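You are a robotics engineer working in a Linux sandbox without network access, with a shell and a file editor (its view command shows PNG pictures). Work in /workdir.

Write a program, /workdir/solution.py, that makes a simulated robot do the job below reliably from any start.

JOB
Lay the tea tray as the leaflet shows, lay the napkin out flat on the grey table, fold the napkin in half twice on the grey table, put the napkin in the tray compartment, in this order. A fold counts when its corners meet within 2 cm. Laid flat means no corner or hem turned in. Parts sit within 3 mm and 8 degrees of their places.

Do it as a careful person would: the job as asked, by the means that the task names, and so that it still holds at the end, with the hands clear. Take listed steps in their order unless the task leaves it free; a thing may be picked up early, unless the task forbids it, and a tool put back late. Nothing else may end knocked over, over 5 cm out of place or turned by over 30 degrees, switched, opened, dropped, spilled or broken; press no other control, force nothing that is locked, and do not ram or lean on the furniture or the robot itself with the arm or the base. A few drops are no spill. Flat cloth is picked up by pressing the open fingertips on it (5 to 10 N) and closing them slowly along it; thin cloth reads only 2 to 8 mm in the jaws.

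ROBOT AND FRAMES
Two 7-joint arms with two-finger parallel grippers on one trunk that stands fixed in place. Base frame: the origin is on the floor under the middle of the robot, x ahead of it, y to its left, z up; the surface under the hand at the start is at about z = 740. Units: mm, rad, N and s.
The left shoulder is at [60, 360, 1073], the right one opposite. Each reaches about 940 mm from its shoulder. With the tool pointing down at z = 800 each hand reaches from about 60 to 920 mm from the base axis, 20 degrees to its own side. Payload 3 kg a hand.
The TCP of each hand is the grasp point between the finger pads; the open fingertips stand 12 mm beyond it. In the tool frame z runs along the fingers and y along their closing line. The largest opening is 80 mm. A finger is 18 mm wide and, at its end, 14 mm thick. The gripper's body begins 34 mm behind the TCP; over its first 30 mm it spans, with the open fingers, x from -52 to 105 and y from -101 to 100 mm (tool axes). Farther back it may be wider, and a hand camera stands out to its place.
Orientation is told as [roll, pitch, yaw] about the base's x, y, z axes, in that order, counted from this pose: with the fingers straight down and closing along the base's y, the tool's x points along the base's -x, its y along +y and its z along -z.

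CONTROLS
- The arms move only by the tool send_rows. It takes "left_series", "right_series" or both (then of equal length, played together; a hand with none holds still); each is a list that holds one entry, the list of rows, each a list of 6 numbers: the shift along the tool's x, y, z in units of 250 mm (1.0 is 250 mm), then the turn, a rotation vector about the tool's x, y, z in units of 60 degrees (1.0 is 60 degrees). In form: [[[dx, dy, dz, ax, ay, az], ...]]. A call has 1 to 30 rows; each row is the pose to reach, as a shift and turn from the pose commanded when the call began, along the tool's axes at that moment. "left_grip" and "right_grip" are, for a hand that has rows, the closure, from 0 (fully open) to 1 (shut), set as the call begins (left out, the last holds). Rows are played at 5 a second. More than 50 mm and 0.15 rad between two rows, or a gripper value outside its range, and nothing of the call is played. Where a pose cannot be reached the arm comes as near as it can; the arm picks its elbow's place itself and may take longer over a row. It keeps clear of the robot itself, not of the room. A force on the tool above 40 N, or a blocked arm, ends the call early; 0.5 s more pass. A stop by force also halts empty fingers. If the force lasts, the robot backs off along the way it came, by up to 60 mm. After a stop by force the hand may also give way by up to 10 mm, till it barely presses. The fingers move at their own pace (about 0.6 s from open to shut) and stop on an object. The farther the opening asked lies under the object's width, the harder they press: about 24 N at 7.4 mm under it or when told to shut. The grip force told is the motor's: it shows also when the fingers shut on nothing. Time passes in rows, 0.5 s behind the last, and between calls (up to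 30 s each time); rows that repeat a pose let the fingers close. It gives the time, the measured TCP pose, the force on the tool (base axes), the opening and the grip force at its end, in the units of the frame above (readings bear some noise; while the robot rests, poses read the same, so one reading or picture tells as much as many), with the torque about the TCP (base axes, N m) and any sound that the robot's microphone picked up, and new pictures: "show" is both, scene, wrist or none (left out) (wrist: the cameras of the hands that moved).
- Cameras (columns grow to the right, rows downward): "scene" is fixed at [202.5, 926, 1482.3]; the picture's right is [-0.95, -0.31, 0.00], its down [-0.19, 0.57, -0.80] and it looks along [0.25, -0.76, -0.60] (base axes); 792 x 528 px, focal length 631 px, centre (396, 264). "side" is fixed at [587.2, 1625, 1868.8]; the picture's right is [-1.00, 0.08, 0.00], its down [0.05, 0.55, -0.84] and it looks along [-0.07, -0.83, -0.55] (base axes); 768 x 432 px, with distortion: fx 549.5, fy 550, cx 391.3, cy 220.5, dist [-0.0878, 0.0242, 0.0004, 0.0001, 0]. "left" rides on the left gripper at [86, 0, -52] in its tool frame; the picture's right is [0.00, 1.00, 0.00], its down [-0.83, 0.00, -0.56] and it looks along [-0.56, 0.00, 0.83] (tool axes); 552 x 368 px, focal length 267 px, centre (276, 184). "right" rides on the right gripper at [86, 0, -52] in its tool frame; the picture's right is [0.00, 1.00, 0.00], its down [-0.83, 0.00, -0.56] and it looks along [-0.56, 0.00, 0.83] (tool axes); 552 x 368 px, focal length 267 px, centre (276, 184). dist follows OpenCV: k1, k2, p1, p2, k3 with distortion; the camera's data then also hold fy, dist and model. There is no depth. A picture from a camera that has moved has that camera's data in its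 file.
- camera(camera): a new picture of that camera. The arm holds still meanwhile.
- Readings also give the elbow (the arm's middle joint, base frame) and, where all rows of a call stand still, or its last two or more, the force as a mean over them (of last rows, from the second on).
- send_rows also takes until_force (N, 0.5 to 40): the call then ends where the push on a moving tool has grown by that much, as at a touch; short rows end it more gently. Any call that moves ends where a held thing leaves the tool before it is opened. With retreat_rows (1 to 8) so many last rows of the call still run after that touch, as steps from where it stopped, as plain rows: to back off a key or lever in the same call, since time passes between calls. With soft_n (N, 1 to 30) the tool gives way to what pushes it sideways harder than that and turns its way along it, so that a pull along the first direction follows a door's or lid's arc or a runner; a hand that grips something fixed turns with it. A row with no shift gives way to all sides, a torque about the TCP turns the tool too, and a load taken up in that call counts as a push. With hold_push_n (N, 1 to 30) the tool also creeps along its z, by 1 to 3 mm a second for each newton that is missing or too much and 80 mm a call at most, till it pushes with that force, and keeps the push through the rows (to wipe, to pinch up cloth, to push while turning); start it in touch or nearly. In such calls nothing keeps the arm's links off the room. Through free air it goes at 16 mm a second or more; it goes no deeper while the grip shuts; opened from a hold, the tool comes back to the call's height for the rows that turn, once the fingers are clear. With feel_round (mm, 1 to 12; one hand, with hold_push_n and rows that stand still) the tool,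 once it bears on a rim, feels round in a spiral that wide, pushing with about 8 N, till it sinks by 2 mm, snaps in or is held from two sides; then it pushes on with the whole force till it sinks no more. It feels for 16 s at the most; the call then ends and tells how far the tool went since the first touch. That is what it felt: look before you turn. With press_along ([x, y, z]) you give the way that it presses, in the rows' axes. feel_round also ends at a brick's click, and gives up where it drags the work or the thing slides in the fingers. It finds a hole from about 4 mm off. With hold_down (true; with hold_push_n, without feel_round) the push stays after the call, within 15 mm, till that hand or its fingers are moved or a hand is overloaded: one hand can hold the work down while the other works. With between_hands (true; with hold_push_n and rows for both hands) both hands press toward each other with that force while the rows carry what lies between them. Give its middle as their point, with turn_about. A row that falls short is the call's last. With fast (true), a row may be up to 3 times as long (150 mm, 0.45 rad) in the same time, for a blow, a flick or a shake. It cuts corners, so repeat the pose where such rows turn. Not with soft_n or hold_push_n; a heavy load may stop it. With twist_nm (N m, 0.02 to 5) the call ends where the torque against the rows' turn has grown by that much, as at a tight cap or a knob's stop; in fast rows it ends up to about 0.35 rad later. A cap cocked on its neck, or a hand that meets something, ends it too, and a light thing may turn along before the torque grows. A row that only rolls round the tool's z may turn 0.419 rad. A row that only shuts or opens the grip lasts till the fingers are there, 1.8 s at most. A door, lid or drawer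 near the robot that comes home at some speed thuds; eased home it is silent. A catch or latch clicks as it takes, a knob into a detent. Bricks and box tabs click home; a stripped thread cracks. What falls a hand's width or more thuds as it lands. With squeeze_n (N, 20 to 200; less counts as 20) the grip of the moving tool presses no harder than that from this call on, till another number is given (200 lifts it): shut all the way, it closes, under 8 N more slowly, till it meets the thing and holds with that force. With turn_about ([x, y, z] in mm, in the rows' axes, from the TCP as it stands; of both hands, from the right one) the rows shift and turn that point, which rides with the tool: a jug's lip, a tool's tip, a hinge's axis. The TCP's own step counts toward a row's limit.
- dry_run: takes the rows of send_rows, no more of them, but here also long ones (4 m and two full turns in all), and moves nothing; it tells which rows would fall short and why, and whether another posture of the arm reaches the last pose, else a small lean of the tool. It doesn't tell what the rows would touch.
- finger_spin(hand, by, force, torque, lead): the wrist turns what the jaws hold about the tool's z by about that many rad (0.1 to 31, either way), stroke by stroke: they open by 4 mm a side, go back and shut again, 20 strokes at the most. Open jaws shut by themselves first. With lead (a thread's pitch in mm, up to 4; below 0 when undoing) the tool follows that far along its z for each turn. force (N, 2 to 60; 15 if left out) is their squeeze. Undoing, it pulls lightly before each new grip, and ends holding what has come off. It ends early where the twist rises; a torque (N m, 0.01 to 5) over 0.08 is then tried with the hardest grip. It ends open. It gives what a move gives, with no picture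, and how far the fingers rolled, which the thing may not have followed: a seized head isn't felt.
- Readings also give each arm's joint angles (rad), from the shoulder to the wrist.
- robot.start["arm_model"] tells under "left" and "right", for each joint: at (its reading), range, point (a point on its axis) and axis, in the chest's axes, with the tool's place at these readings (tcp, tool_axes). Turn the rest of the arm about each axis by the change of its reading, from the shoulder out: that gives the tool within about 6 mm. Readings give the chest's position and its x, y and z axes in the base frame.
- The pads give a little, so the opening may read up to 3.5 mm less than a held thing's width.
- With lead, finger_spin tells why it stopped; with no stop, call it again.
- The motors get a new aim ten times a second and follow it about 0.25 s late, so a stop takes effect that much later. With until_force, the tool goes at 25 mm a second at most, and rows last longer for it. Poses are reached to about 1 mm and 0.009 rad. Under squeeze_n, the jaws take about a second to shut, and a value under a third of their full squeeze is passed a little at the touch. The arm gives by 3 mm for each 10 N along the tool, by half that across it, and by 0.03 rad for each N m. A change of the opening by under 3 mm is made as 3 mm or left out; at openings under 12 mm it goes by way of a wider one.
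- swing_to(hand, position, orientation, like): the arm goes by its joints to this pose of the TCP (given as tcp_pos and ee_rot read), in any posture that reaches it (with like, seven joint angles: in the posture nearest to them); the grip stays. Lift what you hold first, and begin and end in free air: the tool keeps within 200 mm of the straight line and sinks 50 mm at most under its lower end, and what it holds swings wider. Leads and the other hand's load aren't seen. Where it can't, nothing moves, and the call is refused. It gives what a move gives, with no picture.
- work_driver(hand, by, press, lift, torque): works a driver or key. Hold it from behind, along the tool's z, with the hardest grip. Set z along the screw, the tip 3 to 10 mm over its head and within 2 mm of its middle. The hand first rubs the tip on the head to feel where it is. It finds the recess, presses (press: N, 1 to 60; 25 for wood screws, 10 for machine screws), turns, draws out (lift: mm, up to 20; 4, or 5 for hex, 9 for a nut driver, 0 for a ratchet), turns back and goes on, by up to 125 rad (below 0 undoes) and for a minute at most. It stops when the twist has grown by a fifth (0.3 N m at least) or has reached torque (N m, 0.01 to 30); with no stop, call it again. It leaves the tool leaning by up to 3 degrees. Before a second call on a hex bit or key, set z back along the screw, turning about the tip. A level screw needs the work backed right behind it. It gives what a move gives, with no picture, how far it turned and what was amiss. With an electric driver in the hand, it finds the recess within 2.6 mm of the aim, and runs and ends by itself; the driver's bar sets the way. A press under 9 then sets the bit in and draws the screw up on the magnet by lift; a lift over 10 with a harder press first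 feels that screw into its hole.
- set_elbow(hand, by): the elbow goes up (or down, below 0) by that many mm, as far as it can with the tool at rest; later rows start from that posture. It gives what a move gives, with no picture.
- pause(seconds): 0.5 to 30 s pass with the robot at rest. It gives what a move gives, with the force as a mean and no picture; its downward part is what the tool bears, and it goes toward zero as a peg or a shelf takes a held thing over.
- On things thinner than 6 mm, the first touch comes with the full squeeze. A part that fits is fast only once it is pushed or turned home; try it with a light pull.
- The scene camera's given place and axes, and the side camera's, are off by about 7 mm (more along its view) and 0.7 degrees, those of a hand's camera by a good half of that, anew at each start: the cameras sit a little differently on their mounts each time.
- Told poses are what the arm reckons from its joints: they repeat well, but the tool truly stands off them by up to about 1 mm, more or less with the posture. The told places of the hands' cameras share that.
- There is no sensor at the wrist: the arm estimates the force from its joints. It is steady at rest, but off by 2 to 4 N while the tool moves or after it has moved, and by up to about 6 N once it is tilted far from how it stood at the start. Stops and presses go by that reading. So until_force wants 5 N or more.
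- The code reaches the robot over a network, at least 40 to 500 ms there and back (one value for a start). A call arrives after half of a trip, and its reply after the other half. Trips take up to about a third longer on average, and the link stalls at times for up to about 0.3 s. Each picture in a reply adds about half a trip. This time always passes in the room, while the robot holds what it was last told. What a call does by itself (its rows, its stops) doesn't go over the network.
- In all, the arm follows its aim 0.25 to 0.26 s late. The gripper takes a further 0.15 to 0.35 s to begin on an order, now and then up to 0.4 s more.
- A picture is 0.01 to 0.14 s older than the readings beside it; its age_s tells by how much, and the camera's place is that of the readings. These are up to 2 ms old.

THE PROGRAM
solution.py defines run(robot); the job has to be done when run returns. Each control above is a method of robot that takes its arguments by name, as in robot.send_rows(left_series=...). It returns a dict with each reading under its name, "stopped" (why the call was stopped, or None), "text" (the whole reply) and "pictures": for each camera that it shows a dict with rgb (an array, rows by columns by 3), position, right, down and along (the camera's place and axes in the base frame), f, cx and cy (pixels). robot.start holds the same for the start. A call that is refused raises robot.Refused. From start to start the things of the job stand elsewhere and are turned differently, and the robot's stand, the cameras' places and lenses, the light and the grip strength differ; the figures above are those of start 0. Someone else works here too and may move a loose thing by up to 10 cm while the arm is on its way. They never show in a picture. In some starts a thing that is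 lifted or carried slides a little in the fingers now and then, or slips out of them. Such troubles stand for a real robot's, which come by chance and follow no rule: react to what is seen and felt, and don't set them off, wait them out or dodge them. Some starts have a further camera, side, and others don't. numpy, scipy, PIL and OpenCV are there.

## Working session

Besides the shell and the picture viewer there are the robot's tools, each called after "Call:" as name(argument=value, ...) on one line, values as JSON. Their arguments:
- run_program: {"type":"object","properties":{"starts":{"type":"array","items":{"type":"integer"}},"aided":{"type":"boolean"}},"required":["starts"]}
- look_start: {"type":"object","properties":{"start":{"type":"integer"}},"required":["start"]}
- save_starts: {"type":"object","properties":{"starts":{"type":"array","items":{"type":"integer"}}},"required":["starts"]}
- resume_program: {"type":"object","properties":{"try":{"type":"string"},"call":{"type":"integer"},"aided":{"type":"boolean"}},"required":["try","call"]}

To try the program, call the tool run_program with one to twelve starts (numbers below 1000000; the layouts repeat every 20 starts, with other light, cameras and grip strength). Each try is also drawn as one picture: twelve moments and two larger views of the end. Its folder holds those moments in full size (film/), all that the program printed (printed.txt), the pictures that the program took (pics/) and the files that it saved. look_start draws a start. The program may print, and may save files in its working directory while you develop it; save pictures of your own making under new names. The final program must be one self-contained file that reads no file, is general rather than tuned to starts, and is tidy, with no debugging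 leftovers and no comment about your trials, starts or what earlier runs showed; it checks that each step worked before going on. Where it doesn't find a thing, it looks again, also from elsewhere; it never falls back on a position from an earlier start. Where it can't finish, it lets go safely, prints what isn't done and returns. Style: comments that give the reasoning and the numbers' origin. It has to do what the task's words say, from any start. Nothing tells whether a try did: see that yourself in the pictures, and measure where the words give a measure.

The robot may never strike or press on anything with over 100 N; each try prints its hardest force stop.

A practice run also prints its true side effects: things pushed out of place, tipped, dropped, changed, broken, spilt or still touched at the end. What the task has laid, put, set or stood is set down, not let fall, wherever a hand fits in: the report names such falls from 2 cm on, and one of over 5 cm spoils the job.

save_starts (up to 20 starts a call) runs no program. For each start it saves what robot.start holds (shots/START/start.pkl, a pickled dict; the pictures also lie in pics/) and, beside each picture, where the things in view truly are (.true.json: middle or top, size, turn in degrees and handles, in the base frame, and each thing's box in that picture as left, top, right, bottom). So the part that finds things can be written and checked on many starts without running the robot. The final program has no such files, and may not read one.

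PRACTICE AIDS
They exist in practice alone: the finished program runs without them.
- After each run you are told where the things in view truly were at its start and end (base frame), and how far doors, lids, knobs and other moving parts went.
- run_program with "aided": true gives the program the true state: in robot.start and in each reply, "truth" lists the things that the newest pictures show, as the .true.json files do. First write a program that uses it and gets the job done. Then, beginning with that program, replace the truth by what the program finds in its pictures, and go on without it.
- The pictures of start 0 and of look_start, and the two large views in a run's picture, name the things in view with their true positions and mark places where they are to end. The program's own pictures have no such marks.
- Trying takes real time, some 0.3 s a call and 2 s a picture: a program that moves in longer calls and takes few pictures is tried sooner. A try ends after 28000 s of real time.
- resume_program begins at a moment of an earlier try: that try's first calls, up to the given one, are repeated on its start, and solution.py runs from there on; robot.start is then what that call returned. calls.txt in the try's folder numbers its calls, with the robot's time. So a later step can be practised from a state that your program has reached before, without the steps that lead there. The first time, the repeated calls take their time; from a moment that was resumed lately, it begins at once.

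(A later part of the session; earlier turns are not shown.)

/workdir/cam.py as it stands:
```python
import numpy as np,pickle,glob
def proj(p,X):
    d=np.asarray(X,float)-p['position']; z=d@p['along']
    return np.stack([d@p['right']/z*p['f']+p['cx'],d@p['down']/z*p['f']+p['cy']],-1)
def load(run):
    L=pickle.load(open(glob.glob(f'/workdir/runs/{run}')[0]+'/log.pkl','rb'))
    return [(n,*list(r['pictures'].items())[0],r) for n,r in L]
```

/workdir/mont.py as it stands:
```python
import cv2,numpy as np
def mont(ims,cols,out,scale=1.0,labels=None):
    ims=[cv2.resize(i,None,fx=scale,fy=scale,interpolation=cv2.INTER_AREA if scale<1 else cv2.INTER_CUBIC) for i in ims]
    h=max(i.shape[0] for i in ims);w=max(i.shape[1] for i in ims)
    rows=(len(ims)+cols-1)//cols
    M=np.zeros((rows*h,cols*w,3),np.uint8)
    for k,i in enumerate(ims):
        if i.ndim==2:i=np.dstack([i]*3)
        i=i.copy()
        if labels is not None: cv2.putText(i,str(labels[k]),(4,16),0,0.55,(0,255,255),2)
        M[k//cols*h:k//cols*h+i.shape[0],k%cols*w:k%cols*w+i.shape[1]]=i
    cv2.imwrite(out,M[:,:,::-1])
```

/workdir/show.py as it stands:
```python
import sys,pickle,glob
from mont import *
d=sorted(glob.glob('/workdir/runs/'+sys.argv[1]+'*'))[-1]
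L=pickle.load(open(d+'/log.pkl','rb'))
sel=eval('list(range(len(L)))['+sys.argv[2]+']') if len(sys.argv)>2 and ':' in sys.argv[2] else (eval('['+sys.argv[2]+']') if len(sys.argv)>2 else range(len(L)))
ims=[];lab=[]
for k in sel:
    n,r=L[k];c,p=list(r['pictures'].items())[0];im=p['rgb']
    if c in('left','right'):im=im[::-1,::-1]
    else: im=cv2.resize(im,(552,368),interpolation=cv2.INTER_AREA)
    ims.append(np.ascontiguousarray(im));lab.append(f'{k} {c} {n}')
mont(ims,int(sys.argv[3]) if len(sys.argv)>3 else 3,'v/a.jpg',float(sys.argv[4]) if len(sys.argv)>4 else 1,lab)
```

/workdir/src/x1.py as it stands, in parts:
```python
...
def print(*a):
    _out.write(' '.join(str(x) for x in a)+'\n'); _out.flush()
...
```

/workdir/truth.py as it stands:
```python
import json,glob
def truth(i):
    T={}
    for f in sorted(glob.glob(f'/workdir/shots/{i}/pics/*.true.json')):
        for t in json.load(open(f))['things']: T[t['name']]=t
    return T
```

```bash
cd /workdir && cat solution.py | tail -60; for d in runs/016_*; do echo $d; cat $d/out.txt | head -30; done | head -80
```

```text
        s.go({h:(c-R@np.array([86,0,-52]),R)})
    def save(s): pickle.dump(s.log,open('log.pkl','wb'))
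    def pinch(s,h,xy,R,w=30,push=7,z=755):
        s.go({h:(A(*xy,830),R)},grip={h:w})
        s.go({h:(A(*xy,z+4),R)})
        s.hold([h],5,hold_push_n=push); s.look(h,'pressed')
        s.hold([h],9,grip={h:0},hold_push_n=push); s.look(h,'shut')
L,Rr='left','right'
def run(robot):
    b=B(robot)
    try: main(b)
    finally: b.save()
_out=open('out.txt','w')
def print(*a):
    _out.write(' '.join(str(x) for x in a)+'\n'); _out.flush()
def pinch2(b,G,w,push=7):
    b.go({h:(A(*p[:2],830),R) for h,(p,R) in G.items()},grip={h:w for h in G})
    b.go({h:(A(*p[:2],758),R) for h,(p,R) in G.items()})
    b.hold(list(G),4,hold_push_n=push)
    for h in G: b.look(h,'pressed')
    b.hold(list(G),2,grip={h:0 for h in G},hold_push_n=push)
    for h in G: b.look(h,f'shut {b.last[h+"_width"]}')
def unit(v): return v/np.linalg.norm(v)
D=np.pi/180
def pinch2(b,G,w,push=8,look=True):
    b.go({h:(A(*p[:2],800),R) for h,(p,R) in G.items()},grip={h:w for h in G})
    b.go({h:(A(*p[:2],757),R) for h,(p,R) in G.items()})
    for h in G:
        for k in range(3):
            b.hold([h],4,hold_push_n=push)
            if b.last[h+'_force'][2]>push-1.5: break
        if look: b.look(h,'pressed')
    b.hold(list(G),2,grip={h:0 for h in G},hold_push_n=push)
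    for h in G: b.look(h,f'shut {b.last[h+"_width"]}')
    return all(b.last[h+'_width']>0.5 for h in G)
def shift(b,d,step=30,hs=(L,Rr)): b.go({h:(b.pose(h)[0]+A(*d),None) for h in hs},step=step)
def survey(b,m):
    shift(b,(0,0,40))
    p=b.pose(L)[0];q=b.pose(Rr)[0]
    b.go({L:(A(max(p[0],400),p[1]+60,900),None),Rr:(A(min(max(q[0],400),560),q[1]-80,930),None)})
    b.go({Rr:(A(450,-300,980),rot(0,0,0.5))})
    b.aim(L,[*m,740],360,0,0)
    b.look(L);return b.nap()
def main(b):
    T={t['name']:t for t in b.tr}
    def cam(h,c,yaw,tilt):
        R=rot(0,np.arctan2(.5614,.8275)-tilt,yaw); return (A(*c)-R@A(86,0,-52),R)
    b.go({L:cam(L,(480,430,1130),0,0),Rr:cam(Rr,(480,-330,1130),0,0)}); b.look(L,'s');b.look(Rr,'s');b.look('scene')
    b.go({L:cam(L,(480,100,1130),0,0),Rr:cam(Rr,(400,-450,1080),0.9,0.45)}); b.look(L,'s');b.look(Rr,'s')
    t=T['tea tray']['centre'];n=T['napkin']['centre']
    b.aim(L,[n[0],n[1],745],230,0,0); b.look(L,'nap')
    b.aim(L,[n[0],n[1],745],260,-1.5,0.5); b.look(L,'nap2')
    b.aim(L,[480,420,750],300,-1.2,0.4); b.look(L,'p')
    b.aim(L,[480,420,750],300,1.2,0.4); b.look(L,'p')
    for name in ('clay teapot','tea infuser','teapot lid','cup saucer','tea cup'):
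        c=T[name]['centre']
        b.aim(L,[max(c[0],380),c[1],c[2]],210,0,0.0 if c[0]<540 else 0.3); b.look(L,name)
    for yaw in (0,1.3,2.6):
        b.aim(Rr,t,320,yaw,0.15 if yaw==0 else 0.35); b.look(Rr,'t')
    b.aim(Rr,[n[0],n[1],745],260,1.3,0.5); b.look(Rr,'nap3')
runs/016_start0
l [ 521.9  429.9 1038.6] err [-0.1 -0.1 -0.1] 0.005 w 79.9 F [-1.8, -1.4, 0.3] None 2.6 2.4
r [ 521.  -330.2 1038.8] err [-1.  -0.2  0.1] 0.006 w 79.9 F [1.1, -2.3, -1.3] None 2.6 2.4
l [ 523.8  101.4 1039.8] err [1.8 1.4 1.1] 0.006 w 79.9 F [-1.6, -2.4, 0.6] None 5.8 2.6
r [ 448.2 -389.  1016.2] err [0.  0.3 0.2] 0.006 w 79.9 F [1.3, 0.1, -0.7] None 5.8 2.6
l [629.7  82.5 882. ] err [-0.3 -0.5 -1.7] 0.006 w 79.9 F [-1.1, -0.4, 1.8] None 7.7 1.3
l [584.4 125.8 914.2] err [-0.5 -1.1  1. ] 0.004 w 79.9 F [0.2, -1.3, -0.6] None 11.6 2.2
l [465.2 460.1 958.2] err [ 0.6  0.4 -0.3] 0.006 w 79.9 F [-0.4, -1.5, 0.1] None 13.8 1.2
l [464.7 379.7 957.7] err [ 0.1 -0.6 -0.8] 0.006 w 79.9 F [-0.2, 0.0, 0.9] None 18.1 2.1
l [616.1 401.5 905.3] err [0.1 0.5 0.5] 0.01 w 79.9 F [-4.1, -0.9, 1.8] None 20.6 2.4
l [538.8 478.4 891.8] err [-0.2 -0.6  0.1] 0.005 w 79.9 F [-0.6, -0.4, 0.2] None 21.9 1.0
l [545.6 397.7 881.5] err [-0.4  1.7 -0.2] 0.007 w 79.9 F [-0.5, -2.2, 2.2] None 23.7 1.2
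l [423.3 361.3 873.3] err [ 1.3 -0.7  0.6] 0.006 w 79.9 F [-0.2, -1.9, 0.5] None 25.7 1.8
l [595.9 508.1 894.5] err [-0.1 -1.9 -0.3] 0.005 w 79.9 F [-1.0, -1.8, 1.3] None 28.4 2.1
r [ 498.7 -178.3  984.5] err [-0.6  0.7  0.1] 0.004 w 79.9 F [1.8, -2.1, -0.1] None 30.6 1.4
r [ 482.5 -217.4  981.3] err [ 0.9 -0.8  0.1] 0.005 w 79.9 F [2.3, -0.3, -0.7] None 34.0 2.5
r [ 526.1 -199.1  981. ] err [ 0.7 -0.  -0.2] 0.004 w 79.9 F [0.6, 0.1, 0.1] None 36.7 2.0
r [576.6  41.3 915.3] err [0.4 0.7 2.1] 0.005 w 79.9 F [0.3, -0.7, -1.4] None 40.1 2.7
runs/016_start1
l [ 521.4  431.1 1038.5] err [-0.6  1.1 -0.2] 0.006 w 80.1 F [0.0, -1.8, 1.7] None 2.7 1.7
r [ 522.  -331.  1038.8] err [ 0.  -1.   0.1] 0.002 w 80.1 F [-0.7, -0.9, -0.1] None 2.7 1.7
l [ 522.5  100.5 1037.3] err [ 0.5  0.5 -1.4] 0.006 w 80.1 F [0.1, -0.5, 2.7] None 6.4 2.7
r [ 448.8 -387.8 1016.2] err [0.6 1.5 0.2] 0.004 w 80.1 F [-0.9, -0.3, -0.1] None 6.4 2.7
l [597.5 -20.  883.7] err [-0.5 -1.   0. ] 0.003 w 80.1 F [-0.6, 0.0, 1.4] None 9.2 2.1
l [552.8  24.7 913.2] err [-0.1 -0.2  0. ] 0.005 w 80.1 F [-0.2, -1.7, 0.1] None 13.3 2.5
l [465.4 459.5 955.6] err [ 0.8 -0.2 -2.9] 0.013 w 80.1 F [0.6, -3.0, 1.3] None 16.2 1.8
l [464.6 379.8 958.2] err [ 0.  -0.5 -0.3] 0.01 w 80.1 F [0.8, -0.5, 0.9] None 20.9 3.1
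l [589.5 367.8 905. ] err [0.5 0.8 0.2] 0.004 w 80.1 F [-1.6, -0.4, 1.2] None 23.5 2.1
l [496.3 379.8 892. ] err [-0.7 -0.2  0.3] 0.006 w 80.1 F [1.7, -2.2, 0.7] None 25.0 1.4
l [519.1 289.9 879.8] err [ 0.1 -0.1 -1.9] 0.008 w 80.1 F [0.9, -1.0, 1.0] None 26.5 1.2
l [421.7 310.2 872.8] err [-0.3 -0.8  0.1] 0.005 w 80.1 F [2.0, -2.8, 0.6] None 27.9 1.1
l [422.  412.6 888.3] err [0.  0.6 0.6] 0.006 w 80.1 F [1.0, -3.1, 0.1] None 29.4 1.2
r [ 518.  -281.6  984.6] err [-0.3 -0.6  0.2] 0.004 w 80.1 F [-0.3, -0.8, -0.4] None 31.7 2.1
r [ 500.8 -318.3  981. ] err [ 0.2  0.3 -0.2] 0.006 w 80.1 F [-0.6, -0.7, -1.4] None 34.7 2.9
r [ 543.4 -301.9  981.7] err [-1.  -0.8  0.5] 0.008 w 80.1 F [-1.5, -2.1, -1.2] None 38.4 3.0
r [544.6 -62.2 911.8] err [ 0.4 -0.8 -1.4] 0.005 w 80.1 F [-0.3, -1.9, -0.1] None 41.2 2.2
runs/016_start11
l [ 522.   429.  1039.5] err [ 0.  -1.   0.8] 0.005 w 80.2 F [-0.6, -0.9, -0.3] None 2.2 1.6
r [ 521.4 -330.1 1038.8] err [-0.6 -0.1  0.1] 0.004 w 80.2 F [-2.4, -1.6, -1.2] None 2.2 1.6
l [ 520.7  100.4 1036.9] err [-1.3  0.4 -1.8] 0.002 w 80.2 F [0.8, -0.6, -2.2] None 6.8 2.9
r [ 448.5 -389.7 1015.7] err [ 0.3 -0.4 -0.3] 0.006 w 80.2 F [-0.6, -0.5, -0.4] None 6.8 2.9
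l [617.  106.3 884.1] err [0.  0.3 0.4] 0.004 w 80.2 F [-0.9, -1.3, -0.4] None 10.1 2.1
l [572.  150.4 913.3] err [0.1 0.5 0.1] 0.004 w 80.2 F [0.3, -0.1, -0.3] None 14.1 1.7
l [463.6 459.2 958.3] err [-1.  -0.5 -0.2] 0.005 w 80.2 F [-0.6, -0.8, -0.8] None 17.4 1.6
l [464.6 380.6 959. ] err [0.  0.3 0.5] 0.007 w 80.2 F [0.0, -1.1, -0.1] None 22.5 5.0
l [629.6 332.3 901.1] err [-0.4 -0.7 -1.7] 0.006 w 80.2 F [-1.3, -1.1, 0.2] None 25.8 2.6
l [587.8 500.5 900.4] err [-1.2 -0.5  1.6] 0.002 w 80.2 F [-0.9, -0.6, -0.6] None 28.2 2.0
l [501.  316.6 878.7] err [ 1.  -0.4 -1. ] 0.008 w 80.2 F [1.8, -0.5, -1.1] None 30.9 2.0
l [422.3 374.3 873.9] err [ 0.3  0.3 -0.8] 0.009 w 80.2 F [0.0, -1.0, 0.7] None 33.1 1.7
l [422.3 500.2 888. ] err [0.3 0.2 0.3] 0.007 w 80.2 F [-0.7, -0.2, -0.5] None 35.6 1.4
r [ 516.2 -183.9  984.6] err [ 0.9 -1.9  0.2] 0.007 w 80.2 F [-0.4, -1.5, -0.4] None 39.3 3.1
r [ 497.1 -218.1  981.3] err [-0.5  1.5  0.1] 0.003 w 80.2 F [-0.6, -0.3, 0.1] None 43.6 1.8
r [ 541.4 -201.9  981.4] err [-0.   0.2  0.2] 0.006 w 80.2 F [-0.1, -0.7, -0.5] None 47.1 3.0
r [564.6  63.  912.9] err [ 1.4 -0.6 -0.3] 0.01 w 80.2 F [0.3, -1.7, -1.8] None 50.6 3.0
runs/016_start12
l [ 522.6  430.  1038.6] err [ 0.6  0.  -0.1] 0.004 w 80.1 F [1.7, -1.4, -2.1] None 1.6 1.8
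r [ 522.4 -330.6 1039.4] err [ 0.4 -0.6  0.7] 0.004 w 80.1 F [-1.0, -2.3, 0.4] None 1.6 1.8
l [ 522.8   99.3 1037.9] err [ 0.8 -0.7 -0.8] 0.01 w 80.1 F [1.5, 0.1, -2.6] None 4.4 2.1
r [ 447.8 -388.8 1015.9] err [-0.4  0.5 -0.1] 0.005 w 80.1 F [-1.3, -0.1, -0.4] None 4.4 2.1
l [562.6 109.8 884.1] err [-0.4 -1.2  0.4] 0.005 w 80.1 F [1.7, -0.3, -0.1] None 6.3 1.7
l [518.1 155.9 912.1] err [ 0.2  1.  -1.1] 0.007 w 80.1 F [0.5, -0.7, -1.1] None 9.5 2.6
l [465.6 458.7 959.1] err [ 1.  -1.   0.6] 0.005 w 80.1 F [0.3, -1.0, -1.3] None 12.5 2.4
l [464.  381.1 958.6] err [-0.6  0.8  0.1] 0.004 w 80.1 F [0.1, 0.0, -0.7] None 17.7 4.2
l [612.1 414.9 904.6] err [ 0.1  0.9 -0.2] 0.003 w 80.1 F [0.6, 0.0, -1.7] None 20.4 1.8
l [569.  593.3 890.1] err [-1.  -0.7  0.3] 0.007 w 80.1 F [1.1, -1.0, -1.3] None 22.1 1.6
l [543.6 472.3 880.5] err [-0.4  1.3 -1.2] 0.006 w 80.1 F [1.4, -0.4, -2.0] None 24.3 1.7
l [453.8 404.  874.7] err [ 1.8 -1.   0. ] 0.004 w 80.1 F [0.8, -0.1, -1.7] None 26.4 1.8
l [491.7 585.4 882.4] err [-1.3  0.4  0.7] 0.004 w 80.1 F [1.4, 0.0, -2.5] None 29.0 1.8
r [ 509.9 -113.6  984.4] err [0.6 0.4 0. ] 0.005 w 80.1 F [-1.4, -2.3, 0.4] None 31.2 2.0
r [ 490.9 -151.7  981.1] err [-0.7 -0.1 -0.1] 0.006 w 80.1 F [-0.3, -1.1, 0.1] None 34.0 2.3
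r [ 535.9 -135.2  980.8] err [ 0.5 -1.1 -0.4] 0.007 w 80.1 F [-1.3, -0.7, 0.0] None 36.7 2.0
r [509.7  69.6 912.6] err [ 0.5  1.  -0.6] 0.009 w 80.1 F [-0.7, -1.7, -0.9] None 39.5 1.8
runs/016_start13
l [ 521.4  430.1 1039.1] err [-0.6  0.1  0.4] 0.006 w 79.9 F [-1.2, 0.8, -1.3] None 3.0 1.8
r [ 522.  -329.7 1038.1] err [ 0.   0.3 -0.6] 0.005 w 79.9 F [-0.9, -1.8, 0.0] None 3.0 1.8
l [ 523.7   99.4 1037.2] err [ 1.7 -0.6 -1.5] 0.005 w 79.9 F [0.2, 2.4, -1.1] None 6.8 2.7
r [ 448.1 -389.4 1017. ] err [-0.1 -0.1  1. ] 0.004 w 79.9 F [0.8, 2.1, 1.3] None 6.8 2.7
l [568.3 -53.3 883.8] err [ 0.3 -0.3  0.1] 0.004 w 79.9 F [1.0, 0.6, -1.8] None 9.4 1.9
l [522.6  -8.9 912.5] err [-0.3  0.2 -0.7] 0.01 w 79.9 F [1.5, 0.1, -1.5] None 13.1 3.0
l [460.5 460.2 959.1] err [-4.1  0.5  0.6] 0.009 w 79.9 F [-0.2, 1.1, -0.2] None 16.7 1.7
```

View /workdir/start0/pics/000_scene.png

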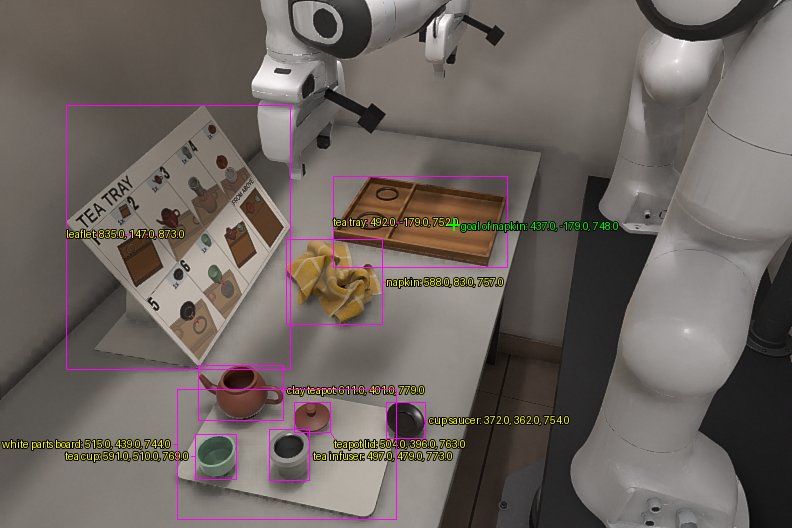

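```bash
cd /workdir && python3 show.py 016_start12 0: 4 0.85 && python3 -c "
from truth import *
import json
print(json.dumps(truth(0),indent=0).replace('\n',' '))
print(json.dumps(truth(12),indent=0).replace('\n',' '))"
```

```text
{ "tea tray": { "name": "tea tray", "centre": [ 492.0, -179.0, 752.0 ], "size": [ 240.0, 324.0, 24.0 ], "yaw": -89.0, "tilt": 0, "foot_top_z": [ 740.0, 764.0 ], "box": [ 333, 183, 423, 226 ] }, "clay teapot": { "name": "clay teapot", "centre": [ 611.0, 401.0, 779.0 ], "size": [ 130.0, 74.0, 62.0 ], "yaw": -172.0, "tilt": 0, "foot_top_z": [ 748.0, 810.0 ], "box": [ 326, 287, 369, 315 ] }, "tea infuser": { "name": "tea infuser", "centre": [ 497.0, 479.0, 773.0 ], "size": [ 51.0, 51.0, 50.0 ], "yaw": -85.0, "tilt": 0, "foot_top_z": [ 748.0, 798.0 ], "box": [ 379, 306, 398, 330 ] }, "teapot lid": { "name": "teapot lid", "centre": [ 504.0, 396.0, 763.0 ], "size": [ 53.0, 53.0, 31.0 ], "yaw": -85.0, "tilt": 0, "foot_top_z": [ 748.0, 779.0 ], "box": [ 376, 297, 393, 309 ] }, "cup saucer": { "name": "cup saucer", "centre": [ 372.0, 362.0, 754.0 ], "size": [ 57.0, 57.0, 16.0 ], "yaw": -96.0, "tilt": 18, "foot_top_z": [ 736.0, 771.0 ], "box": [ 417, 286, 436, 300 ] }, "tea cup": { "name": "tea cup", "centre": [ 591.0, 510.0, 769.0 ], "size": [ 50.0, 50.0, 42.0 ], "yaw": 15.0, "tilt": 0, "foot_top_z": [ 748.0, 790.0 ], "box": [ 346, 317, 365, 339 ] }, "napkin": { "name": "napkin", "centre": [ 588.0, 83.0, 757.0 ], "corners": [ [ 500.0, 80.0, 741.0 ], [ 620.0, -52.0, 741.0 ], [ 704.0, 53.0, 745.0 ], [ 544.0, 183.0, 754.0 ] ], "top_z": 793.0, "own_corners": [ [ 500.0, 80.0, 741.0 ], [ 551.0, 176.0, 741.0 ], [ 639.0, 157.0, 741.0 ], [ 620.0, -52.0, 741.0 ] ], "lies_open": 0.27, "box": [ 319, 226, 378, 264 ] }, "grey table": { "name": "grey table", "top":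 [ 635.0, 58.0, 740.0 ], "size": [ 1275.0, 690.0 ], "yaw": 90.0 }, "tray compartment": { "name": "tray compartment", "top": [ 437.0, -179.0, 748.0 ], "size": [ 226.0, 200.0 ], "yaw": -89.0 }, "leaflet": { "name": "leaflet", "centre": [ 835.0, 147.0, 873.0 ], "size": [ 420.0, 193.0, 265.0 ], "yaw": -86.0, "tilt": 0, "foot_top_z": [ 740.0, 1005.0 ], "box": [ 247, 165, 311, 309 ] }, "white parts board": { "name": "white parts board", "centre": [ 515.0, 439.0, 744.0 ], "size": [ 180.0, 280.0, 8.0 ], "yaw": -85.0, "tilt": 0, "foot_top_z": [ 740.0, 748.0 ], "box": [ 332, 292, 434, 345 ] } }
{ "tea tray": { "name": "tea tray", "centre": [ 502.0, -114.0, 752.0 ], "size": [ 240.0, 324.0, 24.0 ], "yaw": -54.0, "tilt": 0, "foot_top_z": [ 740.0, 764.0 ], "box": [ 431, 181, 581, 343 ] }, "clay teapot": { "name": "clay teapot", "centre": [ 607.0, 414.0, 779.0 ], "size": [ 130.0, 74.0, 62.0 ], "yaw": 92.0, "tilt": 0, "foot_top_z": [ 748.0, 810.0 ] }, "tea infuser": { "name": "tea infuser", "centre": [ 565.0, 594.0, 764.0 ], "size": [ 51.0, 51.0, 50.0 ], "yaw": -18.0, "tilt": 80, "foot_top_z": [ 725.0, 803.0 ], "box": [ 199, 237, 224, 258 ] }, "teapot lid": { "name": "teapot lid", "centre": [ 502.0, 471.0, 763.0 ], "size": [ 53.0, 53.0, 31.0 ], "yaw": 125.0, "tilt": 0, "foot_top_z": [ 748.0, 779.0 ], "box": [ 250, 260, 272, 282 ] }, "cup saucer": { "name": "cup saucer", "centre": [ 410.0, 405.0, 756.0 ], "size": [ 57.0, 57.0, 16.0 ], "yaw": 7.0, "tilt": 0, "foot_top_z": [ 748.0, 764.0 ] }, "tea cup": { "name": "tea cup", "centre": [ 451.0, 585.0, 763.0 ], "size": [ 50.0, 50.0, 42.0 ], "yaw": -4.0, "tilt": 65, "foot_top_z": [ 721.0, 804.0 ], "box": [ 201, 284, 224, 306 ] }, "napkin": { "name": "napkin", "centre": [ 521.0, 111.0, 762.0 ], "corners": [ [ 441.0, 86.0, 741.0 ], [ 552.0, 5.0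, 757.0 ], [ 605.0, 167.0, 743.0 ], [ 458.0, 199.0, 747.0 ] ], "top_z": 802.0, "own_corners": [ [ 441.0, 86.0, 741.0 ], [ 476.0, 185.0, 741.0 ], [ 568.0, 174.0, 746.0 ], [ 552.0, 5.0, 757.0 ] ], "lies_open": 0.23, "box": [ 373, 217, 449, 289 ] }, "grey table": { "name": "grey table", "top": [ 635.0, 108.0, 740.0 ], "size": [ 1275.0, 690.0 ], "yaw": 90.0 }, "tray compartment": { "name": "tray compartment", "top": [ 457.0, -147.0, 748.0 ], "size": [ 226.0, 200.0 ], "yaw": -54.0 }, "white parts board": { "name": "white parts board", "centre": [ 511.0, 468.0, 744.0 ], "size": [ 180.0, 280.0, 8.0 ], "yaw": -90.0, "tilt": 0, "foot_top_z": [ 740.0, 748.0 ], "box": [ 226, 214, 301, 302 ] }, "leaflet": { "name": "leaflet", "centre": [ 837.0, 39.0, 873.0 ], "size": [ 420.0, 193.0, 265.0 ], "yaw": -85.0, "tilt": 0, "foot_top_z": [ 740.0, 1005.0 ], "box": [ 336, 54, 523, 182 ] } }
```

View /workdir/v/a.jpg

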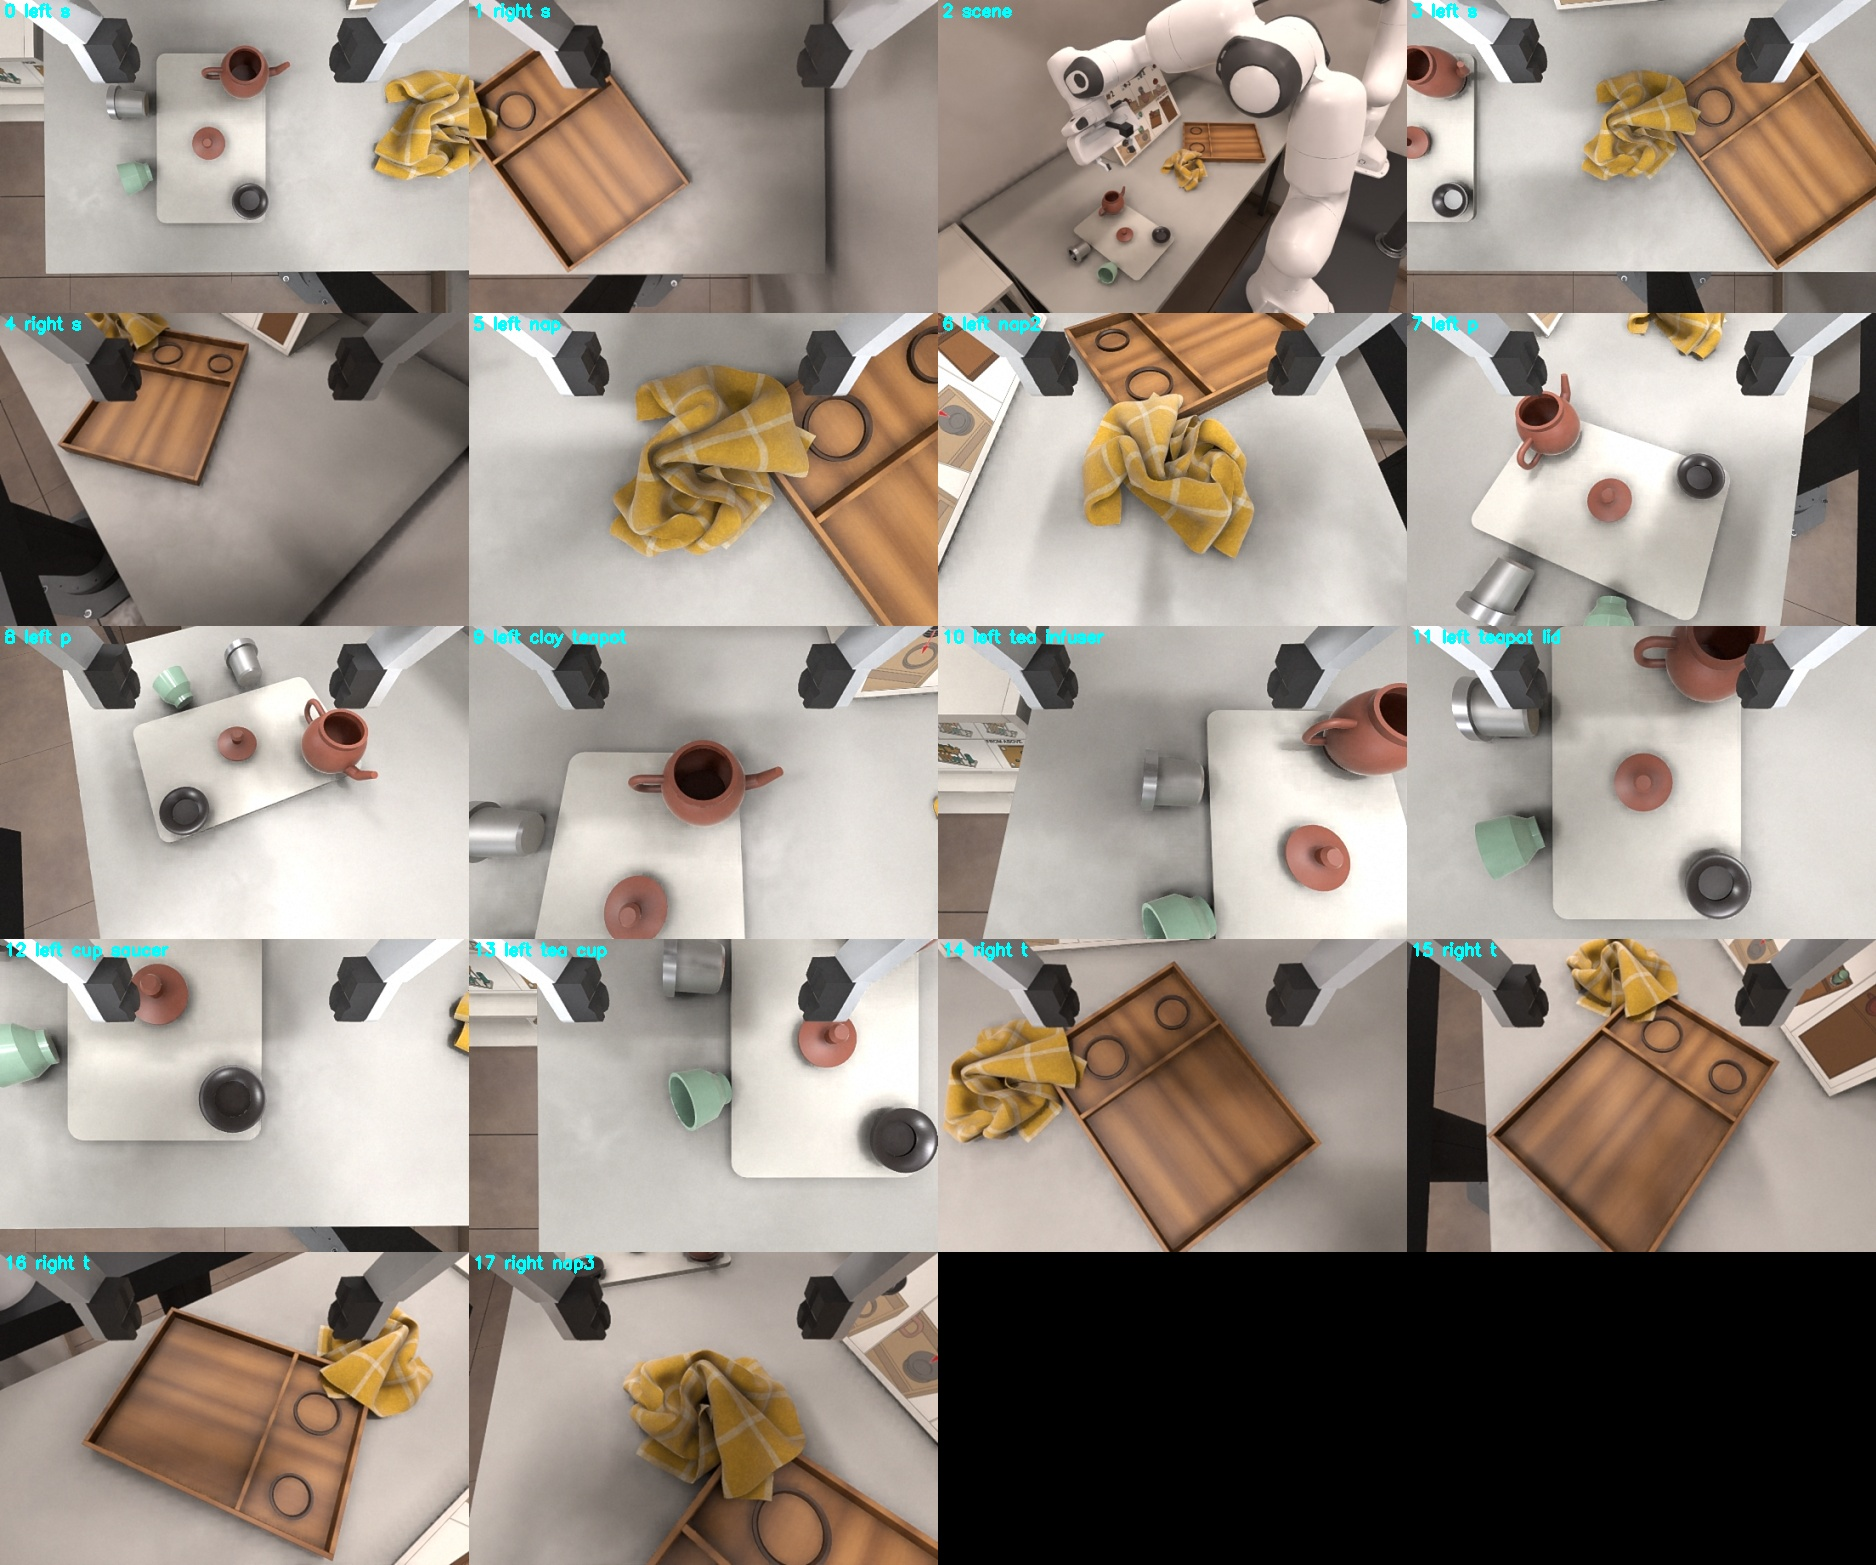

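```bash
cd /workdir && ls runs; python3 -c "
from cam import *
for r in ['012_start3','013_start3','014_start3','015_start3']:
    try: print(r,[(n,c) for n,c,p,_ in load(r)])
    except Exception as e: print(r,e)
"; python3 show.py 014_start3 0: 4 0.9; grep NAP runs/014_start3/out.txt runs/015_start3/out.txt
```

```text
002_start0
003_start3
004_start18
004_start2
004_start3
005_start3
006_start3
007_start3
008_start3
009_start3
010_start3
011_start3
012_start3
013_start3
014_start3
015_start3
016_start0
016_start1
016_start11
016_start12
016_start13
016_start14
016_start16
016_start2
016_start3
016_start4
016_start5
016_start7
012_start3 [('', 'scene'), ('pressed', 'left'), ('pressed', 'right'), ('shut 1.9', 'left'), ('shut 2.3', 'right'), ('', 'scene'), ('', 'left'), ('', 'right'), ('', 'scene'), ('', 'left'), ('', 'right'), ('', 'left')]
013_start3 [('', 'left'), ('', 'left'), ('', 'left'), ('', 'left')]
014_start3 [('', 'scene'), ('pressed', 'left'), ('pressed', 'right'), ('shut 2.7', 'left'), ('shut 3.4', 'right'), ('', 'scene'), ('', 'left'), ('', 'right'), ('', 'left'), ('', 'right'), ('', 'scene'), ('', 'left'), ('', 'right'), ('', 'left'), ('', 'right'), ('', 'left')]
015_start3 [('', 'left'), ('shut 2.3', 'left'), ('', 'scene'), ('', 'left'), ('', 'right'), ('', 'right'), ('', 'right')]
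runs/014_start3/out.txt:NAP [[298.0, 254.0, 741.0], [587.0, 223.0, 741.0], [599.0, -21.0, 753.0], [318.0, -50.0, 741.0]] 0.82 771.0 [290.7 244.6 282.7 304.7] {}
runs/014_start3/out.txt:NAP [[640.0, 277.0, 1041.0], [631.0, 245.0, 802.0], [635.0, -10.0, 793.0], [641.0, -44.0, 1038.0]] 0.09 1062.0 [241.3 255.2 247.4 321. ] {}
runs/014_start3/out.txt:NAP [[327.0, 275.0, 742.0], [557.0, 253.0, 740.0], [572.0, 4.0, 745.0], [331.0, -44.0, 744.0]] 0.71 759.0 [231.1 249.5 245.7 319. ] {}
runs/014_start3/out.txt:NAP [[312.0, 269.0, 741.0], [557.0, 253.0, 740.0], [572.0, 4.0, 746.0], [315.0, -43.0, 750.0]] 0.73 764.0 [245.5 249.5 261.3 312.1] {}
runs/014_start3/out.txt:NAP [[276.0, 275.0, 743.0], [557.0, 253.0, 740.0], [572.0, 4.0, 746.0], [282.0, -49.0, 740.0]] 0.84 758.0 [281.9 249.5 294.9 324.1] {}
runs/014_start3/out.txt:NAP [[275.0, 274.0, 741.0], [557.0, 253.0, 740.0], [572.0, 4.0, 746.0], [283.0, -48.0, 747.0]] 0.85 759.0 [282.8 249.5 293.6 322.2] {}
runs/015_start3/out.txt:NAP [[275.0, 274.0, 741.0], [557.0, 253.0, 740.0], [572.0, 4.0, 746.0], [283.0, -48.0, 747.0]] 0.85 759.0 [282.8 249.5 293.6 322.2] {}
runs/015_start3/out.txt:NAP [[519.0, 288.0, 742.0], [510.0, 225.0, 871.0], [583.0, 84.0, 741.0], [303.0, 55.0, 748.0]] 0.41 946.0 [143.8 205.2 281.6 317.8] {}
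runs/015_start3/out.txt:NAP [[574.0, 254.0, 747.0], [516.0, 226.0, 868.0], [554.0, 181.0, 743.0], [333.0, 90.0, 748.0]] 0.29 945.0 [137.1 138.2 239.1 291.5] {}
```

View /workdir/v/a.jpg

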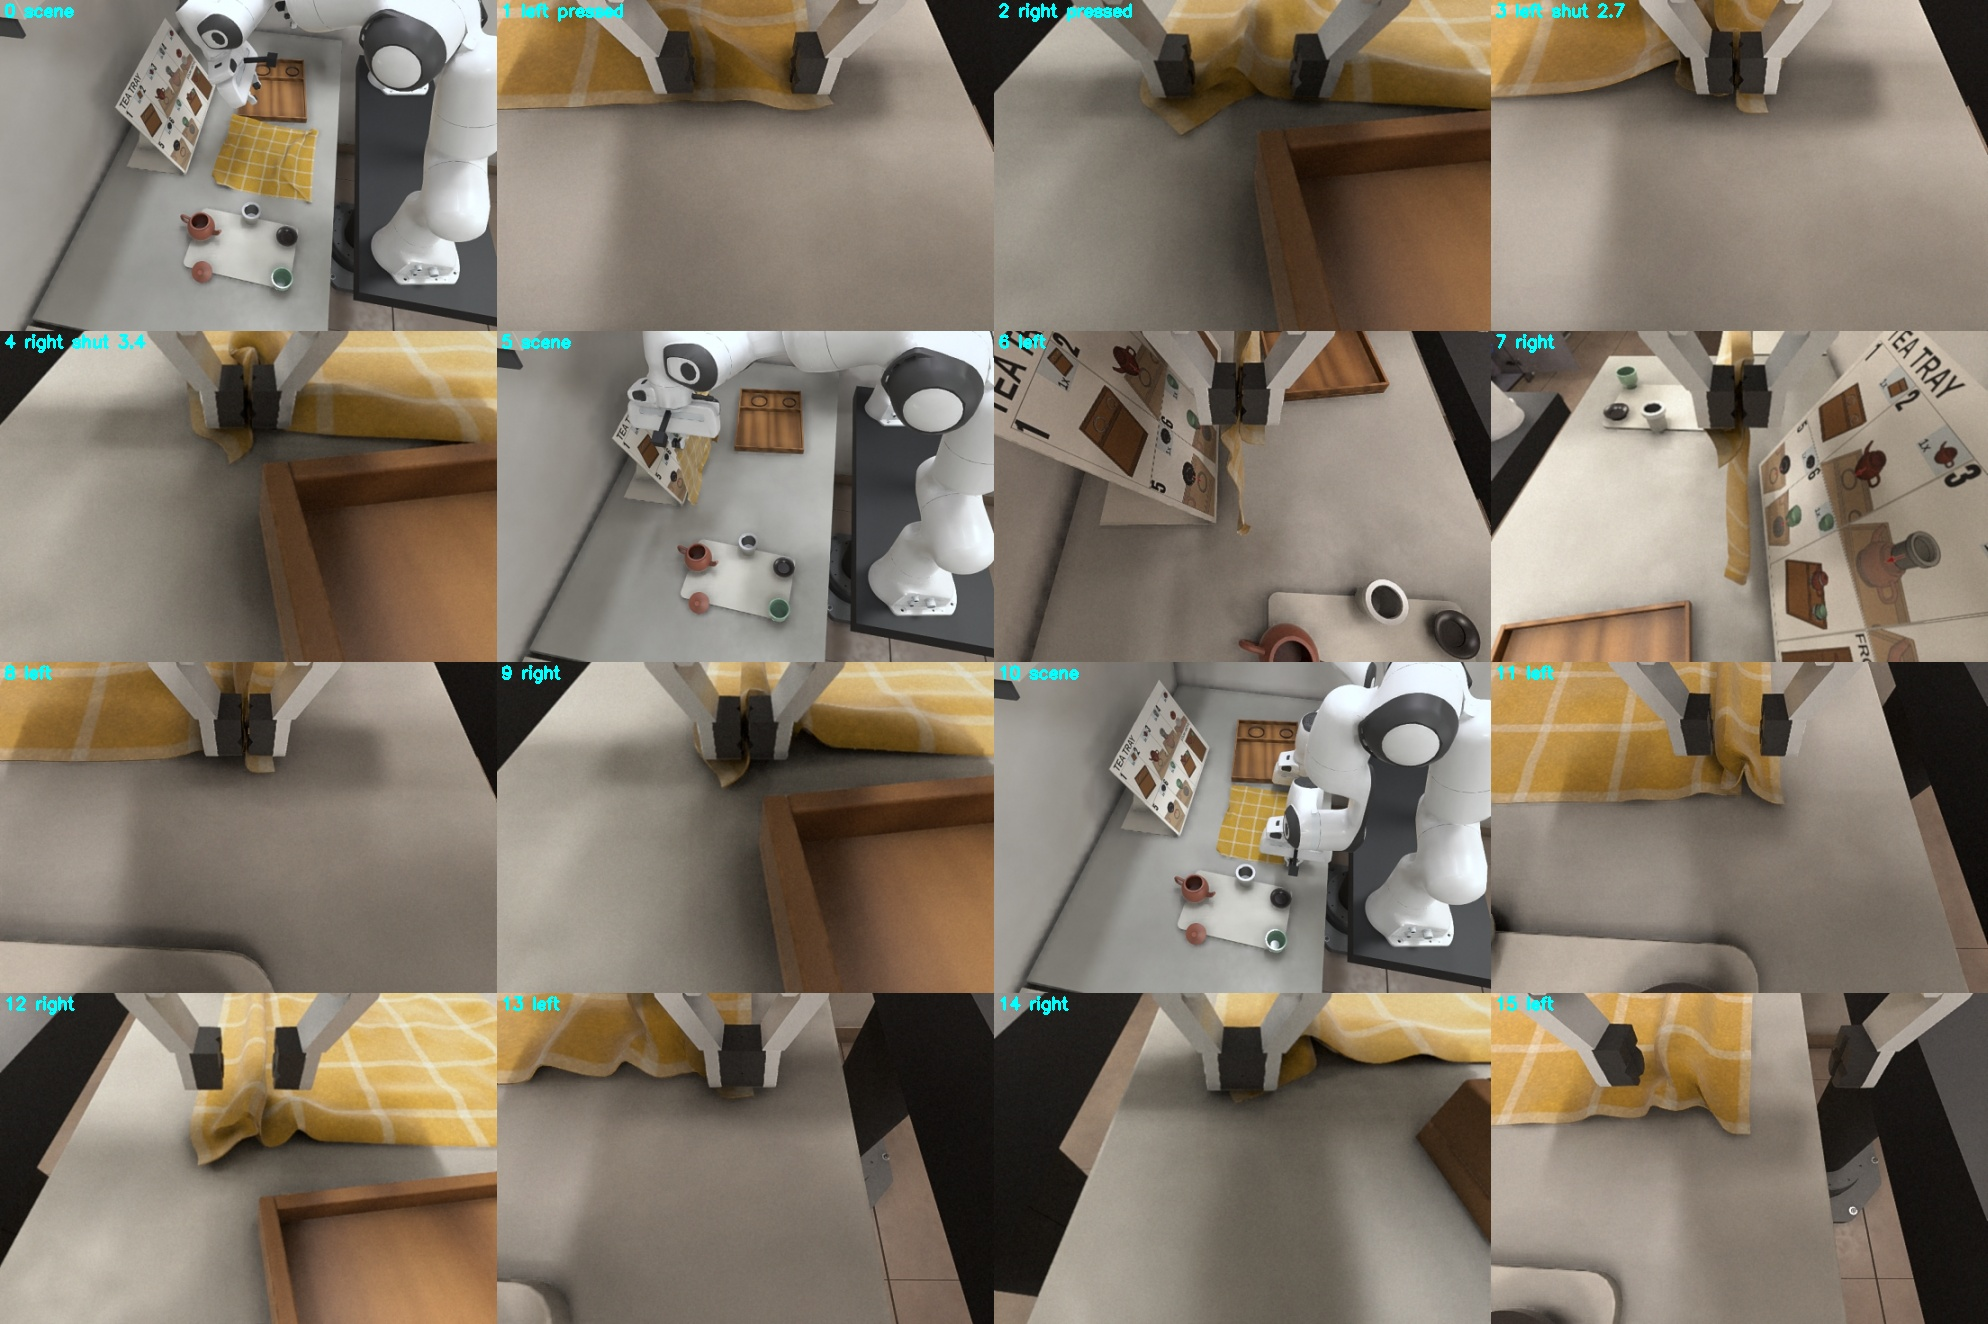

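```bash
cd /workdir && python3 -c "
from cam import *;from mont import *
ims=[]
for r in ['013_start3','015_start3']:
    for n,c,p,_ in load(r):
        if c!='scene': ims.append(np.ascontiguousarray(p['rgb'][::-1,::-1]))
ims.append(np.ascontiguousarray(load('012_start3')[-1][2]['rgb'][::-1,::-1]))
mont(ims,3,'v/a.jpg',1.2,list(range(len(ims))))
"; grep NAP runs/012_start3/out.txt runs/004_start3/*.txt | cut -c1-250; cat runs/012_start3/calls.txt | tail -40 | cut -c1-150
```

```text
runs/012_start3/out.txt:NAP [[337.0, 104.0, 741.0], [471.0, 280.0, 742.0], [592.0, 238.0, 741.0], [620.0, -7.0, 742.0]] 0.65 778.0 [221.2 128.1 246.6 304. ] {}
runs/012_start3/out.txt:NAP [[621.0, 256.0, 1053.0], [649.0, 217.0, 776.0], [633.0, -39.0, 800.0], [648.0, -43.0, 1061.0]] 0.17 1063.0 [281.1 257.6 261.5 300.3] {}
runs/012_start3/out.txt:NAP [[301.0, 257.0, 750.0], [587.0, 223.0, 741.0], [599.0, -21.0, 753.0], [329.0, -43.0, 758.0]] 0.79 771.0 [288.2 244.6 270.9 301.4] {}
runs/012_start3/out.txt:NAP [[298.0, 254.0, 741.0], [587.0, 223.0, 741.0], [599.0, -21.0, 753.0], [318.0, -50.0, 741.0]] 0.82 771.0 [290.7 244.6 282.7 304.7] {}
runs/012_start3/out.txt:NAP [[298.0, 254.0, 741.0], [587.0, 223.0, 741.0], [599.0, -21.0, 753.0], [318.0, -50.0, 741.0]] 0.82 771.0 [290.7 244.6 282.7 304.7] {}
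runs/004_start3/printed.txt:NAP [[383.0, 98.0, 741.0], [424.0, 194.0, 741.0], [499.0, 193.0, 741.0], [505.0, 2.0, 741.0]] 0.25 801.0 [104.4  75.  191.1 155.2] {}
runs/004_start3/printed.txt:NAP [[348.0, 119.0, 800.0], [416.0, 254.0, 946.0], [420.0, 282.0, 1042.0], [410.0, 6.0, 1067.0]] 0.16 1089.0 [210.2 100.1 277.3 296.5] {}
runs/004_start3/printed.txt:NAP [[357.0, 104.0, 809.0], [433.0, 280.0, 933.0], [418.0, 277.0, 1025.0], [412.0, -11.0, 1074.0]] 0.14 1104.0 [228.3  93.3 292.2 294.1] {}
runs/004_start3/printed.txt:NAP [[337.0, 105.0, 741.0], [471.0, 280.0, 742.0], [593.0, 239.0, 741.0], [612.0, -9.0, 759.0]] 0.58 803.0 [220.4 128.7 249.4 298.2] {}
runs/004_start3/printed.txt:NAP [[337.0, 104.0, 741.0], [471.0, 280.0, 742.0], [592.0, 238.0, 741.0], [620.0, -7.0, 742.0]] 0.65 778.0 [221.2 128.1 246.6 304. ] {}
26 36.6 s camera
27 36.8 s camera
28 38.5 s send_rows
29 40.1 s send_rows
30 40.2 s camera
31 43.9 s send_rows
32 45.3 s send_rows
33 46.3 s send_rows
34 47.7 s send_rows
35 49.1 s send_rows
36 49.2 s camera
37 50.8 s send_rows
38 50.9 s camera
39 53.6 s send_rows
40 53.7 s camera
41 53.9 s camera
42 57.6 s send_rows
43 59.9 s send_rows
44 60.8 s send_rows
45 61.6 s send_rows
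46 62.4 s send_rows
47 63.2 s send_rows
48 64.1 s send_rows
49 64.2 s camera
50 65.3 s send_rows
51 68.5 s send_rows
52 69.5 s send_rows
53 69.7 s camera
54 69.8 s camera
55 70.0 s camera
56 71.8 s send_rows
57 73.4 s send_rows
58 76.5 s send_rows
59 76.6 s camera
60 76.8 s camera
61 77.9 s send_rows
62 79.3 s send_rows
63 81.0 s send_rows
64 83.0 s send_rows
65 83.1 s camera
```

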